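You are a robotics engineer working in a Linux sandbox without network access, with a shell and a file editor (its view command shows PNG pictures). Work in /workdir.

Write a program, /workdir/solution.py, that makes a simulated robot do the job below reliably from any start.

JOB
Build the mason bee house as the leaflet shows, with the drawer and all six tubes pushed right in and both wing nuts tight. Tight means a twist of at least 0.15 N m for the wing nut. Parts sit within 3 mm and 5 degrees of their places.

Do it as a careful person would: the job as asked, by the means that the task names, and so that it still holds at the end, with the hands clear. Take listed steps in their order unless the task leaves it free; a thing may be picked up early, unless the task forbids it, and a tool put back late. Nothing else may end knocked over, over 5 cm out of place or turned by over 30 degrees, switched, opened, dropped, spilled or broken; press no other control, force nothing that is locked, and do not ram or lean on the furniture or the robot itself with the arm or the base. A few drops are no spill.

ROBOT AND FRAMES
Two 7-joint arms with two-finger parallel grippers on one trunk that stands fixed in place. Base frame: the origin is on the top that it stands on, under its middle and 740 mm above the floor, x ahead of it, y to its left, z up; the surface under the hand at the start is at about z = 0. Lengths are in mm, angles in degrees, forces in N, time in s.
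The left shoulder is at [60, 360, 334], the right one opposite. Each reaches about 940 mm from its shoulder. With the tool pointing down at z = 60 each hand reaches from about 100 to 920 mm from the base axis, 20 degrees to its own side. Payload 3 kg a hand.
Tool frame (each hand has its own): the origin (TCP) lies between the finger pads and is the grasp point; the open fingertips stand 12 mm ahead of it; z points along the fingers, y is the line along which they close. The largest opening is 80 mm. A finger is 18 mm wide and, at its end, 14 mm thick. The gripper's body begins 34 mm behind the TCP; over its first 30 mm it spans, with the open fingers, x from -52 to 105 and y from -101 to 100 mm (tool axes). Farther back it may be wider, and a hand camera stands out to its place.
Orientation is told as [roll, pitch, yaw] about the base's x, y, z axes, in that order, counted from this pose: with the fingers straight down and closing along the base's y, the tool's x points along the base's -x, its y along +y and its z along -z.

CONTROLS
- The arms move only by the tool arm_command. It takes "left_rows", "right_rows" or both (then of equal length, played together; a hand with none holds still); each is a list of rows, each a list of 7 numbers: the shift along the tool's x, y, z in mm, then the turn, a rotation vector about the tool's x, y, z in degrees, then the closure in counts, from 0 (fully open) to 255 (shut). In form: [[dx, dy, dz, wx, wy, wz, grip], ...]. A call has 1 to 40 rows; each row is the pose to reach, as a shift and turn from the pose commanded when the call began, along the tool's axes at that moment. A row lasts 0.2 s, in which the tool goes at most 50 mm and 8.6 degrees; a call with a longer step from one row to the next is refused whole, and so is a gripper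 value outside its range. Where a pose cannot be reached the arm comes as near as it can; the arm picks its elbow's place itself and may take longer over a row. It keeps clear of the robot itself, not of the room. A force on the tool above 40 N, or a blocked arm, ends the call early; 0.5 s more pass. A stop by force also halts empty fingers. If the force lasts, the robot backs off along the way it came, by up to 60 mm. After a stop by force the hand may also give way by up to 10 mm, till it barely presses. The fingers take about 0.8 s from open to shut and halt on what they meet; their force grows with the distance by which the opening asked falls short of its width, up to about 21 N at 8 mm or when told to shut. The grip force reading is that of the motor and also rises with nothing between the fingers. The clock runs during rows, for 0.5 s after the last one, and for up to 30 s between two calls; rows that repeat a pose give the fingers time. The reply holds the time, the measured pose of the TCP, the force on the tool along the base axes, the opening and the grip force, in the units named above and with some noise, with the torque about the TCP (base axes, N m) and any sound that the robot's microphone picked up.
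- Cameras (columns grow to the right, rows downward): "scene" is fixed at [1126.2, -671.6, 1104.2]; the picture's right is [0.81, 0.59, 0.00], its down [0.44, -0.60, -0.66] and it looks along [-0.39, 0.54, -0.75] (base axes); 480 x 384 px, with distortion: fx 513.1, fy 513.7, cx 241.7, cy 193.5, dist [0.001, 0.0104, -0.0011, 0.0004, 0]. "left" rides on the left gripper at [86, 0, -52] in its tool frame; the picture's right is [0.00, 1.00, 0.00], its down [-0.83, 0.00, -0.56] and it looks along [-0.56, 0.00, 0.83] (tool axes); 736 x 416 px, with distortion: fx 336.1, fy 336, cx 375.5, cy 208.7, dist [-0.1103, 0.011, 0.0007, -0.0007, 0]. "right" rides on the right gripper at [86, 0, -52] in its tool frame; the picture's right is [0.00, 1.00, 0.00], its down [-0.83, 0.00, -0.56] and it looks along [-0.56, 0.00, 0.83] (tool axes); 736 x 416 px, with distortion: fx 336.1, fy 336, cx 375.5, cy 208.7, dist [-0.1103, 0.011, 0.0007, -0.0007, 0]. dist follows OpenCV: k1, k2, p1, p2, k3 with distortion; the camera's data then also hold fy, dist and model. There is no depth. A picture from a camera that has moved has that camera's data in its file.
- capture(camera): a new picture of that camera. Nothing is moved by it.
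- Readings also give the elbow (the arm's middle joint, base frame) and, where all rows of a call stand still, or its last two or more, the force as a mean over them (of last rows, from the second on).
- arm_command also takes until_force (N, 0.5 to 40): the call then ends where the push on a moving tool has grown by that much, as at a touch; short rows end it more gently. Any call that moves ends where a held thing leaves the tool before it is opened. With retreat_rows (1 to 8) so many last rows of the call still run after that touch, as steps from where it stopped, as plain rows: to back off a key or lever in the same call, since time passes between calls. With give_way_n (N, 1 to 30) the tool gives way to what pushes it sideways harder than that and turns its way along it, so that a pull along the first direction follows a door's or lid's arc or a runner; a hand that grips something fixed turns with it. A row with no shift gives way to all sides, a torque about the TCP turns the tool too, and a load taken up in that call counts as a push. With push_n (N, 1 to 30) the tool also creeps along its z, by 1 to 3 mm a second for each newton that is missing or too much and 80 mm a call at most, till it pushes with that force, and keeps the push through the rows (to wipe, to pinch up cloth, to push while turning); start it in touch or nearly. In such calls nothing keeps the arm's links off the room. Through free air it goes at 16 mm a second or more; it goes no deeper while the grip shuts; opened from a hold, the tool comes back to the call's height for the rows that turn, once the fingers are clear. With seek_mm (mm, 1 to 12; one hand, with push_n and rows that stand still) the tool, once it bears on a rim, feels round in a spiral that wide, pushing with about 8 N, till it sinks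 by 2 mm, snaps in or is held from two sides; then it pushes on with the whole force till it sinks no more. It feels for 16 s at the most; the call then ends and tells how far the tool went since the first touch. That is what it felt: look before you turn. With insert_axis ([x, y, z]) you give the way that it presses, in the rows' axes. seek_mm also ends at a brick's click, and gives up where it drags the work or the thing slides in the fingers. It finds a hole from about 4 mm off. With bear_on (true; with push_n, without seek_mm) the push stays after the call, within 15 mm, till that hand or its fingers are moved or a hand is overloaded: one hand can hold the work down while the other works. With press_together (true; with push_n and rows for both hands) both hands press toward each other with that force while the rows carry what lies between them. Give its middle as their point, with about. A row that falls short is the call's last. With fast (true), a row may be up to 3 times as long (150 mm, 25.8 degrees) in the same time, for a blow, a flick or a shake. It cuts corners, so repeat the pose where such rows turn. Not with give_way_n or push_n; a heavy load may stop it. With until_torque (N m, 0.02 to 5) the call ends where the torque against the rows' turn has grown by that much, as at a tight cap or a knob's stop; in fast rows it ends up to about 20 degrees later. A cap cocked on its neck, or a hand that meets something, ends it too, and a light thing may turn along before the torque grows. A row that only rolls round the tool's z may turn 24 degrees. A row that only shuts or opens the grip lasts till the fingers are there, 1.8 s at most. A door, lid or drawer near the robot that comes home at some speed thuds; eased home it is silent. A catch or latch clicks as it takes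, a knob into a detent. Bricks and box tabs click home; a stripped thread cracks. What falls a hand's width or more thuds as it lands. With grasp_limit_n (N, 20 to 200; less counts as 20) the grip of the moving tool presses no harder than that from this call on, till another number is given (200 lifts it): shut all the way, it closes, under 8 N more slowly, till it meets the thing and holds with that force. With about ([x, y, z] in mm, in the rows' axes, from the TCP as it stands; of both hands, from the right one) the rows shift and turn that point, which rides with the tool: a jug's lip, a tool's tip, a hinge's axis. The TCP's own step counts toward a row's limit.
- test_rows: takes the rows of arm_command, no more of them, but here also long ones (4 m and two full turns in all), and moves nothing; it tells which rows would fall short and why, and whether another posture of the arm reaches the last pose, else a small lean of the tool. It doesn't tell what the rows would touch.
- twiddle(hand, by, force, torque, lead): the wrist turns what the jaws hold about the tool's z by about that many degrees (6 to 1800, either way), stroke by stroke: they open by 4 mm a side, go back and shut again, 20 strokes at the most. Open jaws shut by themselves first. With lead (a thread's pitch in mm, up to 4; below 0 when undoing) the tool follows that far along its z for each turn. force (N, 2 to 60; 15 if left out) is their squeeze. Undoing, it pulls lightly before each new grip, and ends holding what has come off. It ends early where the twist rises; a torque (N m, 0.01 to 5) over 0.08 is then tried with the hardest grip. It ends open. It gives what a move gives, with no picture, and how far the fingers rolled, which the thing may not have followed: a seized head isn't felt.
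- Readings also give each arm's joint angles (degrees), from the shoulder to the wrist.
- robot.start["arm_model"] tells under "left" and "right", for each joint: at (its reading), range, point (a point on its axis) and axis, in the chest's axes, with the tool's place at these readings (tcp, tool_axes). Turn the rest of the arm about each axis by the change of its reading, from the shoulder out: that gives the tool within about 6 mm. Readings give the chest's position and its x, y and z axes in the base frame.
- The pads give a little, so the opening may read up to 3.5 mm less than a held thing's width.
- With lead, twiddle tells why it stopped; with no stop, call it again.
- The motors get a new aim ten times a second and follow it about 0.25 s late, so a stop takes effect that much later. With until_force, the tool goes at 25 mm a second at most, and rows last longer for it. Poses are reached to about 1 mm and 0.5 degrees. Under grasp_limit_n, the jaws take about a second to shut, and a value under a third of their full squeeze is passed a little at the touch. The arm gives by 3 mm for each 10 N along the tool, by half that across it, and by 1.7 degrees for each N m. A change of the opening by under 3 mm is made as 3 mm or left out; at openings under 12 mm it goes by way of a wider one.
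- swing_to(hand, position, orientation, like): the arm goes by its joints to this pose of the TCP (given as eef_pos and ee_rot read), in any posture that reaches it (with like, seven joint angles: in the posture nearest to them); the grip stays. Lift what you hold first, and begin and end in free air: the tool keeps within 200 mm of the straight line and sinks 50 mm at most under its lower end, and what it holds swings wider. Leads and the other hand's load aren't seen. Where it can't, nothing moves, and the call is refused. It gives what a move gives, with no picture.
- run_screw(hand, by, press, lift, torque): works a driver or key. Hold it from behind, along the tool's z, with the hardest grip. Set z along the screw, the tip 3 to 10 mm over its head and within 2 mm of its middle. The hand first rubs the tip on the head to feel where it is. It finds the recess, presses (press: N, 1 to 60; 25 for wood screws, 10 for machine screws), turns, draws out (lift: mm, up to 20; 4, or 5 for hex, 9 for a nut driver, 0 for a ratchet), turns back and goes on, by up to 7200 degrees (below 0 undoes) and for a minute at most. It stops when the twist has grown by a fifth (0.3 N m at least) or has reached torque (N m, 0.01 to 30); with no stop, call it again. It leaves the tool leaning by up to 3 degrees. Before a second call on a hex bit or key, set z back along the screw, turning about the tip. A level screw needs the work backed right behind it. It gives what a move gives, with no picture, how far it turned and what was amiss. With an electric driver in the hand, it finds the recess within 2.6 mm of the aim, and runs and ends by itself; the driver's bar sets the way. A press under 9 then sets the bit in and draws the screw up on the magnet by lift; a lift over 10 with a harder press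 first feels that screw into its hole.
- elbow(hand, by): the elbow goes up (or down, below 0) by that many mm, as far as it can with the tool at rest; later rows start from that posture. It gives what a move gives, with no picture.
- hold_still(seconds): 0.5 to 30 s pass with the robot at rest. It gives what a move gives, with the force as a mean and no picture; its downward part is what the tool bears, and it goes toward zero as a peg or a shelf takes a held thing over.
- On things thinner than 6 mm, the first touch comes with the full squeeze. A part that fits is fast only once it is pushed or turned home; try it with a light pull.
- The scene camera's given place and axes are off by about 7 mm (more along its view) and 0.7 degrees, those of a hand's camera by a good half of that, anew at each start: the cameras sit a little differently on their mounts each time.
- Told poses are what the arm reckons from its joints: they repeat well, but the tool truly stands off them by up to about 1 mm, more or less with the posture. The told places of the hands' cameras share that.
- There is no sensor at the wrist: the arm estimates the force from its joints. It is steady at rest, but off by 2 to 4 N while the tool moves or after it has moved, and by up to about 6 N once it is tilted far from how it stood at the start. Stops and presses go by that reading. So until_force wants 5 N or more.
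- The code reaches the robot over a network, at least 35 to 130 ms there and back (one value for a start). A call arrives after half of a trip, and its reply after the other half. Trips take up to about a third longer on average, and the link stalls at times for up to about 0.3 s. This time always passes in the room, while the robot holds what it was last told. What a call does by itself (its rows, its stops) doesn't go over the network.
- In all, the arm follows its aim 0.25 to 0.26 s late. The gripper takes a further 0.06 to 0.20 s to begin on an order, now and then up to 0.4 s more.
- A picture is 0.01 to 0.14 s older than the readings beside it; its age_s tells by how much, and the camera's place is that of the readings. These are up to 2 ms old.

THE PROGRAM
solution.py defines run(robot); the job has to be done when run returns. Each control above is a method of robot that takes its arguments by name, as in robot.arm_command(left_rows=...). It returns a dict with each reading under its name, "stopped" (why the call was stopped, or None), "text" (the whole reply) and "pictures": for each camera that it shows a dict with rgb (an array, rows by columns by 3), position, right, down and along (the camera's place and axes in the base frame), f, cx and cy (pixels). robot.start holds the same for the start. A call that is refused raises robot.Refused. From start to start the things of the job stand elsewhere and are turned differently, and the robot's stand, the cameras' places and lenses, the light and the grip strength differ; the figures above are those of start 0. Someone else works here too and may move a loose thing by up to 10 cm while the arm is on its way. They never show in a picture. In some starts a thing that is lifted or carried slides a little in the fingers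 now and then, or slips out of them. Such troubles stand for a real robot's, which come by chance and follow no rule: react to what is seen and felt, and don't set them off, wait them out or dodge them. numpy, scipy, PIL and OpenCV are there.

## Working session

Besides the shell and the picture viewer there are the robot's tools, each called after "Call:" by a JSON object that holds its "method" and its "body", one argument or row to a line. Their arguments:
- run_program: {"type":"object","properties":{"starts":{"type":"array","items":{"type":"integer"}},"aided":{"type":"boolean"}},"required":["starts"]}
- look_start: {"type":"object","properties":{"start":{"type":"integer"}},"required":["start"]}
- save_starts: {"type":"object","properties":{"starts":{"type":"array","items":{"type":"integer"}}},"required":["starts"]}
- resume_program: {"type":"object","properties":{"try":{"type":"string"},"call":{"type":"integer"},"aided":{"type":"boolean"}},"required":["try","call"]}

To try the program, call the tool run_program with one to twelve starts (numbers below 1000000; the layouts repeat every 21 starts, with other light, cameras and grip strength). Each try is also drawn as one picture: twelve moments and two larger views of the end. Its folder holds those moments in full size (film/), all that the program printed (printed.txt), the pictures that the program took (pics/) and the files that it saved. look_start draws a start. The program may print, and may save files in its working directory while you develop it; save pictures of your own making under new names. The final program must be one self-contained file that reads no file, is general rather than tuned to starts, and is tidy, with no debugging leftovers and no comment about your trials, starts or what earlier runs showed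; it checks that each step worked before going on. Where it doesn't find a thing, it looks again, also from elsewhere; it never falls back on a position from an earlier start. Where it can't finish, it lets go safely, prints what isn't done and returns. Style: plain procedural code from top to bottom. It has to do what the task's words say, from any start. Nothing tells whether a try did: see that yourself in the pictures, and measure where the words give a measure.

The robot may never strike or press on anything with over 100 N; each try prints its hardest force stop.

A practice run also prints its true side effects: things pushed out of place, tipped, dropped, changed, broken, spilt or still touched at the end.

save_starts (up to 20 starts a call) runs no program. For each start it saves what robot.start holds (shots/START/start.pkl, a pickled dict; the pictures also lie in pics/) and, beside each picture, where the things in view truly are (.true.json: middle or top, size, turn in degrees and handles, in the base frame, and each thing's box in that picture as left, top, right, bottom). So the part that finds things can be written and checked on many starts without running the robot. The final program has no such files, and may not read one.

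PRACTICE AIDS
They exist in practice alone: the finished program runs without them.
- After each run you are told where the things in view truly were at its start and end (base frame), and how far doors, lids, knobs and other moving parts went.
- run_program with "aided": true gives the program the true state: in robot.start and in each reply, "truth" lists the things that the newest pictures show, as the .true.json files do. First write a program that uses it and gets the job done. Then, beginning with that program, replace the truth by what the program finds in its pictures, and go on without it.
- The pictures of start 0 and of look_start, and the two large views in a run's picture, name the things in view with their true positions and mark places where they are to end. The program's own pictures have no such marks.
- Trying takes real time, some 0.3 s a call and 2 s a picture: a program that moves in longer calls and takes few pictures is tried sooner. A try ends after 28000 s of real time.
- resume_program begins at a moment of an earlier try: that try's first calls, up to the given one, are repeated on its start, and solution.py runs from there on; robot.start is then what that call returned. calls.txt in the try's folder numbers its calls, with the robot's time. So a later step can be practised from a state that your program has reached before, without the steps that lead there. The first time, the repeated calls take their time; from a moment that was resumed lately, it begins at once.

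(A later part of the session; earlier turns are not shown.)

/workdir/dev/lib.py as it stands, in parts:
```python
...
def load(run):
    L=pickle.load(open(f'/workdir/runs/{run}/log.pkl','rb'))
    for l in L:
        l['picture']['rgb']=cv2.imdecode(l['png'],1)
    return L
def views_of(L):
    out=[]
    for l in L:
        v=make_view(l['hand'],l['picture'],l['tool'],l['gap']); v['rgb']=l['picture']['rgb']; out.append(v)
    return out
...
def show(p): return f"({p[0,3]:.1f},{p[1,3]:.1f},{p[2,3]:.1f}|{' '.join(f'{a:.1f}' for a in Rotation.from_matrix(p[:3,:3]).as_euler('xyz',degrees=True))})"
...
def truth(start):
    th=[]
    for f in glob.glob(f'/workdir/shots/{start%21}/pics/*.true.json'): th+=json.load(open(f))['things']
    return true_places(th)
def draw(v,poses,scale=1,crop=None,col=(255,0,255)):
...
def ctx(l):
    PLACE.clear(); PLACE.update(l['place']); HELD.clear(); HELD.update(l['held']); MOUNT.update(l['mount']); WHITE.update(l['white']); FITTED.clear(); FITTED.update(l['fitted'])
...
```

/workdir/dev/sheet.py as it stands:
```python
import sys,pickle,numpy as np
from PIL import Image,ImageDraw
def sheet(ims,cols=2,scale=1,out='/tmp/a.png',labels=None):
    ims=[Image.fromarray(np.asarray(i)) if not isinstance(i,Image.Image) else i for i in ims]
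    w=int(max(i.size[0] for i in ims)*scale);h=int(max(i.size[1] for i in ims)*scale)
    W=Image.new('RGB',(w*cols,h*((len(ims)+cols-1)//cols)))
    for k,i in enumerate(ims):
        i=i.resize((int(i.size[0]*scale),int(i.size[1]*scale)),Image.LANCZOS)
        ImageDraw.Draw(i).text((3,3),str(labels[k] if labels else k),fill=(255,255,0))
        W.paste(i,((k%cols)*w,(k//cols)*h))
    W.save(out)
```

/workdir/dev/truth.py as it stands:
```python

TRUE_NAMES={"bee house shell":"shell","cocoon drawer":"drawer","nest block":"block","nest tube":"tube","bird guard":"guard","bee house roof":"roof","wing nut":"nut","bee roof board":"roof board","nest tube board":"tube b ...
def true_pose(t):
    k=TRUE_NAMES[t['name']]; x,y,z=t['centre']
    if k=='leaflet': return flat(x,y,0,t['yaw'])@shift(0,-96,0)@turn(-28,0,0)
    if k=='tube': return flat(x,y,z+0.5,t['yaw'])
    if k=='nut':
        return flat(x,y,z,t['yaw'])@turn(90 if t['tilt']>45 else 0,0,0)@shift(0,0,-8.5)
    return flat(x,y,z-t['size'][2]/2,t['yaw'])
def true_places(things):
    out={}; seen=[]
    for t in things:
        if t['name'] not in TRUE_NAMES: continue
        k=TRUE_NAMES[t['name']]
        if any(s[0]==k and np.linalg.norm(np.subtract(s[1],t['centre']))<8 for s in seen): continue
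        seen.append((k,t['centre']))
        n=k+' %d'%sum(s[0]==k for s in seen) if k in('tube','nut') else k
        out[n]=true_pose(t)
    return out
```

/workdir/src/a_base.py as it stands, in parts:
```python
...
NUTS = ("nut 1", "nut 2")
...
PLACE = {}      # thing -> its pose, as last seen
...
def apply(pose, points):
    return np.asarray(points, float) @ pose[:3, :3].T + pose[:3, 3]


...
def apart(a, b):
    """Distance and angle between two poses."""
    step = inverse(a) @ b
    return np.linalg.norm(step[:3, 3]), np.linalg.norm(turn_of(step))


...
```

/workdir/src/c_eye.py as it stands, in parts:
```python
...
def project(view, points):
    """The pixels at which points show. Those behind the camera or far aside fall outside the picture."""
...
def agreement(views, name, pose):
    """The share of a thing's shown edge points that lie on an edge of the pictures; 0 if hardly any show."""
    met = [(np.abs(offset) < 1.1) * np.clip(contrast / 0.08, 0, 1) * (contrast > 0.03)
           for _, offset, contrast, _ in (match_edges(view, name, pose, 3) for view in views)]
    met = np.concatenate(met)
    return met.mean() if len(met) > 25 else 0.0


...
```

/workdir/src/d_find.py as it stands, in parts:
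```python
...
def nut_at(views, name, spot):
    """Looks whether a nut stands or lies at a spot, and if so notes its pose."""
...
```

Call:
{"method": "run_program", "body": {
  "starts": [2,7,11,14,16,29]
}}

```text
start 2: the program ran to its end; ended at 87 s after 41 calls; force stops 0; side effects: none; picture: runs/029_start2/film.png
truly, at the start (base frame, mm): bee house shell middle [483.0, -67.0, 78.0], turned 94.0 degrees; cocoon drawer middle [675.0, 80.0, 21.0], turned 13.0 degrees; nest block middle [407.0, -352.0, 50.0], turned -37.0 degrees; nest tube middle [633.0, -405.0, 22.0], turned 90.0 degrees; nest tube middle [633.0, -373.0, 22.0], turned 90.0 degrees; nest tube middle [633.0, -341.0, 22.0], turned 90.0 degrees; nest tube middle [633.0, -309.0, 22.0], turned 90.0 degrees; nest tube middle [633.0, -277.0, 22.0], turned 90.0 degrees; nest tube middle [633.0, -245.0, 22.0], turned 90.0 degrees; bird guard middle [595.0, 260.0, 52.0], turned 180.0 degrees; bee house roof middle [484.0, 135.0, 22.0], turned 90.0 degrees; wing nut middle [487.0, -240.0, 15.0], turned 93.0 degrees; wing nut middle [386.0, -234.0, 7.0], turned 117.0 degrees; bee roof board middle [545.0, 160.0, 13.0], turned 90.0 degrees; nest tube board middle [545.0, -325.0, 11.0], turned 90.0 degrees
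truly, at the end (base frame, mm): bee house shell middle [483.0, -67.0, 78.0], turned 94.0 degrees; cocoon drawer middle [675.0, 80.0, 21.0], turned 13.0 degrees; nest block middle [407.0, -352.0, 50.0], turned -37.0 degrees; nest tube middle [633.0, -405.0, 22.0], turned 90.0 degrees; nest tube middle [633.0, -373.0, 22.0], turned 90.0 degrees; nest tube middle [633.0, -341.0, 22.0], turned 90.0 degrees; nest tube middle [633.0, -309.0, 22.0], turned 90.0 degrees; nest tube middle [633.0, -277.0, 22.0], turned 90.0 degrees; nest tube middle [633.0, -245.0, 22.0], turned 90.0 degrees; bird guard middle [595.0, 260.0, 52.0], turned 180.0 degrees; bee house roof middle [484.0, 135.0, 22.0], turned 90.0 degrees; wing nut middle [487.0, -240.0, 15.0], turned 93.0 degrees; wing nut middle [386.0, -234.0, 7.0], turned 117.0 degrees; nest tube board middle [545.0, -325.0, 11.0], turned 90.0 degrees; bee house leaflet middle [189.0, 9.0, 133.0], turned 92.0 degrees; kitchen scale middle [280.0, 650.0, 169.0], turned -90.0 degrees
spot 1 (485.0,-240.0,8.0|0.0 0.0 0.0) 6 8
spot 2 (382.5,-235.0,0.0|0.0 0.0 0.0) 8 10

start 7: the program ran to its end; ended at 146 s after 84 calls; force stops 0; side effects: none; picture: runs/029_start7/film.png
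truly, at the start (base frame, mm): bee house shell middle [469.0, -31.0, 78.0], turned 84.0 degrees; cocoon drawer middle [677.0, 115.0, 21.0], turned -175.0 degrees; nest block middle [396.0, -355.0, 50.0], turned 81.0 degrees; nest tube middle [633.0, -355.0, 22.0], turned 90.0 degrees; nest tube middle [633.0, -323.0, 22.0], turned 90.0 degrees; nest tube middle [633.0, -291.0, 22.0], turned 90.0 degrees; nest tube middle [633.0, -259.0, 22.0], turned 90.0 degrees; nest tube middle [633.0, -227.0, 22.0], turned 90.0 degrees; nest tube middle [633.0, -195.0, 22.0], turned 90.0 degrees; bird guard middle [613.0, 306.0, 52.0], turned 176.0 degrees; bee house roof middle [495.0, 188.0, 22.0], turned 86.0 degrees; wing nut middle [515.0, -148.0, 7.0], turned 122.0 degrees; wing nut middle [345.0, -202.0, 7.0], turned -170.0 degrees; nest tube board middle [545.0, -275.0, 11.0], turned 90.0 degrees; bee roof board middle [557.0, 209.0, 13.0], turned 86.0 degrees
truly, at the end (base frame, mm): bee house shell middle [469.0, -31.0, 78.0], turned 84.0 degrees; cocoon drawer middle [677.0, 115.0, 21.0], turned -175.0 degrees; nest block middle [396.0, -355.0, 50.0], turned 81.0 degrees; nest tube middle [633.0, -355.0, 22.0], turned 90.0 degrees; nest tube middle [633.0, -323.0, 22.0], turned 90.0 degrees; nest tube middle [633.0, -291.0, 22.0], turned 90.0 degrees; nest tube middle [633.0, -259.0, 22.0], turned 90.0 degrees; nest tube middle [633.0, -227.0, 22.0], turned 90.0 degrees; nest tube middle [633.0, -195.0, 22.0], turned 90.0 degrees; bird guard middle [613.0, 306.0, 52.0], turned 176.0 degrees; bee house roof middle [495.0, 188.0, 22.0], turned 86.0 degrees; wing nut middle [515.0, -148.0, 7.0], turned 122.0 degrees; wing nut middle [345.0, -202.0, 7.0], turned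 -170.0 degrees; nest tube board middle [545.0, -275.0, 11.0], turned 90.0 degrees; bee house leaflet middle [202.0, -33.0, 133.0], turned 89.0 degrees; bee roof board middle [557.0, 209.0, 13.0], turned 86.0 degrees
find(block) -> False c24
find(block) -> False c26
spot 1 (347.5,-200.0,0.0|0.0 0.0 0.0) 18 20
spot 2 (515.0,-147.5,0.0|0.0 0.0 0.0) 20 22

start 11: the program ran to its end; ended at 86 s after 38 calls; force stops 0; side effects: none; picture: runs/029_start11/film.png
truly, at the start (base frame, mm): bee house shell middle [526.0, 54.0, 78.0], turned -24.0 degrees; cocoon drawer middle [667.0, 278.0, 21.0], turned -169.0 degrees; nest block middle [380.0, -235.0, 49.0], turned 92.0 degrees; nest tube middle [633.0, -255.0, 22.0], turned 90.0 degrees; nest tube middle [633.0, -223.0, 22.0], turned 90.0 degrees; nest tube middle [633.0, -191.0, 22.0], turned 90.0 degrees; nest tube middle [633.0, -159.0, 22.0], turned 90.0 degrees; nest tube middle [633.0, -127.0, 22.0], turned 90.0 degrees; nest tube middle [633.0, -95.0, 22.0], turned 90.0 degrees; bird guard middle [590.0, 405.0, 52.0], turned 178.0 degrees; bee house roof middle [474.0, 284.0, 22.0], turned 88.0 degrees; wing nut middle [500.0, -105.0, 16.0], turned 90.0 degrees; wing nut middle [430.0, -105.0, 16.0], turned 90.0 degrees; bee roof board middle [536.0, 307.0, 13.0], turned 88.0 degrees; nest tube board middle [545.0, -175.0, 11.0], turned 90.0 degrees; bee house leaflet middle [200.0, -9.0, 133.0], turned 85.0 degrees
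truly, at the end (base frame, mm): bee house shell middle [526.0, 54.0, 78.0], turned -24.0 degrees; cocoon drawer middle [667.0, 278.0, 21.0], turned -169.0 degrees; nest block middle [380.0, -235.0, 49.0], turned 92.0 degrees; nest tube middle [633.0, -255.0, 22.0], turned 90.0 degrees; nest tube middle [633.0, -223.0, 22.0], turned 90.0 degrees; nest tube middle [633.0, -191.0, 22.0], turned 90.0 degrees; nest tube middle [633.0, -159.0, 22.0], turned 90.0 degrees; nest tube middle [633.0, -127.0, 22.0], turned 90.0 degrees; nest tube middle [633.0, -95.0, 22.0], turned 90.0 degrees; bird guard middle [590.0, 405.0, 52.0], turned 178.0 degrees; bee house roof middle [474.0, 284.0, 22.0], turned 88.0 degrees; wing nut middle [500.0, -105.0, 16.0], turned 90.0 degrees; wing nut middle [430.0, -105.0, 16.0], turned 90.0 degrees; nest tube board middle [545.0, -175.0, 11.0], turned 90.0 degrees; bee house leaflet middle [200.0, -9.0, 133.0], turned 85.0 degrees; bee roof board middle [536.0, 307.0, 13.0], turned 88.0 degrees
spot 1 (500.0,-105.0,8.0|0.0 0.0 0.0) 6 8
spot 2 (430.0,-105.0,8.0|0.0 0.0 0.0) 8 10

start 14: the program ran to its end; ended at 95 s after 41 calls; force stops 0; side effects: none; picture: runs/029_start14/film.png
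truly, at the start (base frame, mm): bee house shell middle [492.0, 62.0, 78.0], turned -154.0 degrees; cocoon drawer middle [649.0, 275.0, 21.0], turned 90.0 degrees; nest block middle [412.0, -190.0, 50.0], turned 7.0 degrees; nest tube middle [633.0, -255.0, 22.0], turned 90.0 degrees; nest tube middle [633.0, -223.0, 22.0], turned 90.0 degrees; nest tube middle [633.0, -191.0, 22.0], turned 90.0 degrees; nest tube middle [633.0, -159.0, 22.0], turned 90.0 degrees; nest tube middle [633.0, -127.0, 22.0], turned 90.0 degrees; nest tube middle [633.0, -95.0, 22.0], turned 90.0 degrees; bird guard middle [595.0, 410.0, 52.0], turned -180.0 degrees; bee house roof middle [484.0, 285.0, 22.0], turned 90.0 degrees; wing nut middle [516.0, -78.0, 15.0], turned -73.0 degrees; nest tube board middle [545.0, -175.0, 11.0], turned 90.0 degrees; bee roof board middle [545.0, 310.0, 13.0], turned 90.0 degrees
truly, at the end (base frame, mm): bee house shell middle [492.0, 62.0, 78.0], turned -154.0 degrees; cocoon drawer middle [649.0, 275.0, 21.0], turned 90.0 degrees; nest block middle [412.0, -190.0, 50.0], turned 7.0 degrees; nest tube middle [633.0, -255.0, 22.0], turned 90.0 degrees; nest tube middle [633.0, -223.0, 22.0], turned 90.0 degrees; nest tube middle [633.0, -191.0, 22.0], turned 90.0 degrees; nest tube middle [633.0, -159.0, 22.0], turned 90.0 degrees; nest tube middle [633.0, -127.0, 22.0], turned 90.0 degrees; nest tube middle [633.0, -95.0, 22.0], turned 90.0 degrees; bird guard middle [595.0, 410.0, 52.0], turned -180.0 degrees; bee house roof middle [484.0, 285.0, 22.0], turned 90.0 degrees; wing nut middle [516.0, -78.0, 15.0], turned -73.0 degrees; wing nut middle [330.0, -79.0, 7.0], turned -107.0 degrees; nest tube board middle [545.0, -175.0, 11.0],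 turned 90.0 degrees; bee house leaflet middle [187.0, -13.0, 133.0], turned 92.0 degrees; bee roof board middle [545.0, 310.0, 13.0], turned 90.0 degrees
spot 1 (335.0,-80.0,0.0|0.0 0.0 0.0) 6 8
travel(right) -> False c41
travel(right) -> False c41
travel(right) -> False c41
travel(right) -> False c41
travel(right) -> False c41
travel(right) -> False c41
travel(right) -> False c41
travel(right) -> False c41
travel(right) -> False c41
spot 2 (517.5,-82.5,8.0|0.0 0.0 0.0) 8 9

start 16: the program ran to its end; ended at 82 s after 38 calls; force stops 0; side effects: none; picture: runs/029_start16/film.png
truly, at the start (base frame, mm): bee house shell middle [514.0, -22.0, 78.0], turned 84.0 degrees; cocoon drawer middle [650.0, 168.0, 21.0], turned 103.0 degrees; nest block middle [379.0, -349.0, 49.0], turned 10.0 degrees; nest tube middle [633.0, -355.0, 22.0], turned 90.0 degrees; nest tube middle [633.0, -323.0, 22.0], turned 90.0 degrees; nest tube middle [633.0, -291.0, 22.0], turned 90.0 degrees; nest tube middle [633.0, -259.0, 22.0], turned 90.0 degrees; nest tube middle [633.0, -227.0, 22.0], turned 90.0 degrees; nest tube middle [633.0, -195.0, 22.0], turned 90.0 degrees; bird guard middle [586.0, 310.0, 52.0], turned 176.0 degrees; bee house roof middle [466.0, 193.0, 22.0], turned 86.0 degrees; wing nut middle [550.0, -144.0, 7.0], turned 55.0 degrees; wing nut middle [407.0, -201.0, 15.0], turned 28.0 degrees; nest tube board middle [545.0, -275.0, 11.0], turned 90.0 degrees; bee roof board middle [529.0, 214.0, 13.0], turned 86.0 degrees; bee house leaflet middle [187.0, 9.0, 133.0], turned 83.0 degrees
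truly, at the end (base frame, mm): bee house shell middle [514.0, -22.0, 78.0], turned 84.0 degrees; cocoon drawer middle [650.0, 168.0, 21.0], turned 103.0 degrees; nest block middle [379.0, -349.0, 49.0], turned 10.0 degrees; nest tube middle [633.0, -355.0, 22.0], turned 90.0 degrees; nest tube middle [633.0, -323.0, 22.0], turned 90.0 degrees; nest tube middle [633.0, -291.0, 22.0], turned 90.0 degrees; nest tube middle [633.0, -259.0, 22.0], turned 90.0 degrees; nest tube middle [633.0, -227.0, 22.0], turned 90.0 degrees; nest tube middle [633.0, -195.0, 22.0], turned 90.0 degrees; bird guard middle [586.0, 310.0, 52.0], turned 176.0 degrees; bee house roof middle [466.0, 193.0, 22.0], turned 86.0 degrees; wing nut middle [550.0, -144.0, 7.0], turned 55.0 degrees; wing nut middle [407.0, -201.0, 15.0], turned 28.0 degrees; nest tube board middle [545.0, -275.0, 11.0], turned 90.0 degrees; bee house leaflet middle [187.0, 9.0, 133.0], turned 83.0 degrees; bee roof board middle [529.0, 214.0, 13.0], turned 86.0 degrees
spot 1 (407.5,-200.0,8.0|0.0 0.0 0.0) 6 8
spot 2 (550.0,-142.5,0.0|0.0 0.0 0.0) 8 10

start 29: the program ran to its end; ended at 84 s after 43 calls; force stops 0; side effects: none; picture: runs/029_start29/film.png
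truly, at the start (base frame, mm): bee house shell middle [504.0, -30.0, 78.0], turned -73.0 degrees; cocoon drawer middle [670.0, 199.0, 21.0], turned -97.0 degrees; nest block middle [371.0, -350.0, 48.0], turned -77.0 degrees; nest tube middle [633.0, -355.0, 22.0], turned 90.0 degrees; nest tube middle [633.0, -323.0, 22.0], turned 90.0 degrees; nest tube middle [633.0, -291.0, 22.0], turned 90.0 degrees; nest tube middle [633.0, -259.0, 22.0], turned 90.0 degrees; nest tube middle [633.0, -227.0, 22.0], turned 90.0 degrees; nest tube middle [633.0, -195.0, 22.0], turned 90.0 degrees; bird guard middle [578.0, 313.0, 52.0], turned 177.0 degrees; bee house roof middle [460.0, 195.0, 22.0], turned 87.0 degrees; wing nut middle [478.0, -180.0, 15.0], turned -44.0 degrees; wing nut middle [350.0, -179.0, 7.0], turned -39.0 degrees; bee roof board middle [522.0, 217.0, 13.0], turned 87.0 degrees; nest tube board middle [545.0, -275.0, 11.0], turned 90.0 degrees
truly, at the end (base frame, mm): bee house shell middle [504.0, -30.0, 78.0], turned -73.0 degrees; cocoon drawer middle [670.0, 199.0, 21.0], turned -97.0 degrees; nest block middle [371.0, -350.0, 48.0], turned -77.0 degrees; nest tube middle [633.0, -355.0, 22.0], turned 90.0 degrees; nest tube middle [633.0, -323.0, 22.0], turned 90.0 degrees; nest tube middle [633.0, -291.0, 22.0], turned 90.0 degrees; nest tube middle [633.0, -259.0, 22.0], turned 90.0 degrees; nest tube middle [633.0, -227.0, 22.0], turned 90.0 degrees; nest tube middle [633.0, -195.0, 22.0], turned 90.0 degrees; bird guard middle [578.0, 313.0, 52.0], turned 177.0 degrees; bee house roof middle [460.0, 195.0, 22.0], turned 87.0 degrees; wing nut middle [478.0, -180.0, 15.0], turned -44.0 degrees; wing nut middle [350.0, -179.0, 7.0],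 turned -39.0 degrees; nest tube board middle [545.0, -275.0, 11.0], turned 90.0 degrees; kitchen scale middle [280.0, 700.0, 169.0], turned -90.0 degrees; bee house leaflet middle [163.0, 47.0, 133.0], turned 88.0 degrees
spot 1 (355.0,-177.5,0.0|0.0 0.0 0.0) 6 8
spot 2 (480.0,-180.0,8.0|0.0 0.0 0.0) 8 10
```

```bash
cd /workdir && cat > dev/o_nut.py <<'EOF'
exec(open('/workdir/dev/lib.py').read())
ims=[]
for s in (2,7,11,14,16,29):
    L=load(f'029_start{s}'); T=truth(s); TN=[T[n] for n in NUTS if n in T]
    rows=[l.split() for l in open(f'/workdir/runs/029_start{s}/printed.txt') if l.startswith('spot')]
    for r in rows:
        a,b=int(r[-2]),int(r[-1]); ctx(L[a]); V=views_of(L[a:b]); sp=PLACE.pop('spot '+r[1])
        t=time.time(); ok=nut_at(V,'nut 1',sp[:3,3]); t=time.time()-t
        if ok:
            p=PLACE['nut 1']; tn=min(TN,key=lambda q:apart(p,q)[0]); c=apply(p,(0,0,8.5)); ct=apply(tn,(0,0,8.5))
            print(s,r[1],'%.2f'%agreement(V,'nut 1',p),'d',np.round(c-ct,1),'axis %.0f'%np.degrees(np.arccos(np.clip(p[:3,2]@tn[:3,2],-1,1))),show(p),'%.1fs'%t)
        else: p=sp; print(s,r[1],'none')
        for v in V:
            px=project(v,apply(p,(0,0,8))); ims.append(draw(v,{'nut 1':p} if ok else {},scale=3,crop=(px[0]-45,px[1]-40,90,80)))
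sheet(ims,6)
EOF
python3 dev/o_nut.py
```

```text
2 1 0.70 d [-1.3  0.4  0.7] axis 1 (477.2,-240.0,15.8|90.7 -5.7 92.2) 0.6s
2 2 0.68 d [-0.9  0.2 -0.2] axis 4 (377.6,-237.8,6.3|86.0 21.6 116.7) 0.6s
7 1 none
7 2 0.67 d [1.9 1.3 0.1] axis 2 (509.8,-151.4,6.9|88.7 6.2 123.0) 0.6s
11 1 0.79 d [-0.7  0.4  0.2] axis 0 (499.2,-104.7,7.7|0.3 0.2 90.7) 0.6s
11 2 0.65 d [-0.7  0.2  0.6] axis 0 (429.3,-104.8,8.1|0.2 0.0 72.3) 0.6s
14 1 none
14 2 none
16 1 0.77 d [ 0.3  1.3 -0.3] axis 2 (403.5,-192.0,14.8|90.9 -9.5 26.0) 0.6s
16 2 0.74 d [-0.1  0.5 -0.1] axis 3 (542.8,-139.0,7.0|90.8 5.3 57.9) 0.6s
29 1 none
29 2 0.71 d [-0.1  0.6 -0.5] axis 1 (483.8,-173.3,14.6|90.6 -5.3 -43.9) 0.6s
```

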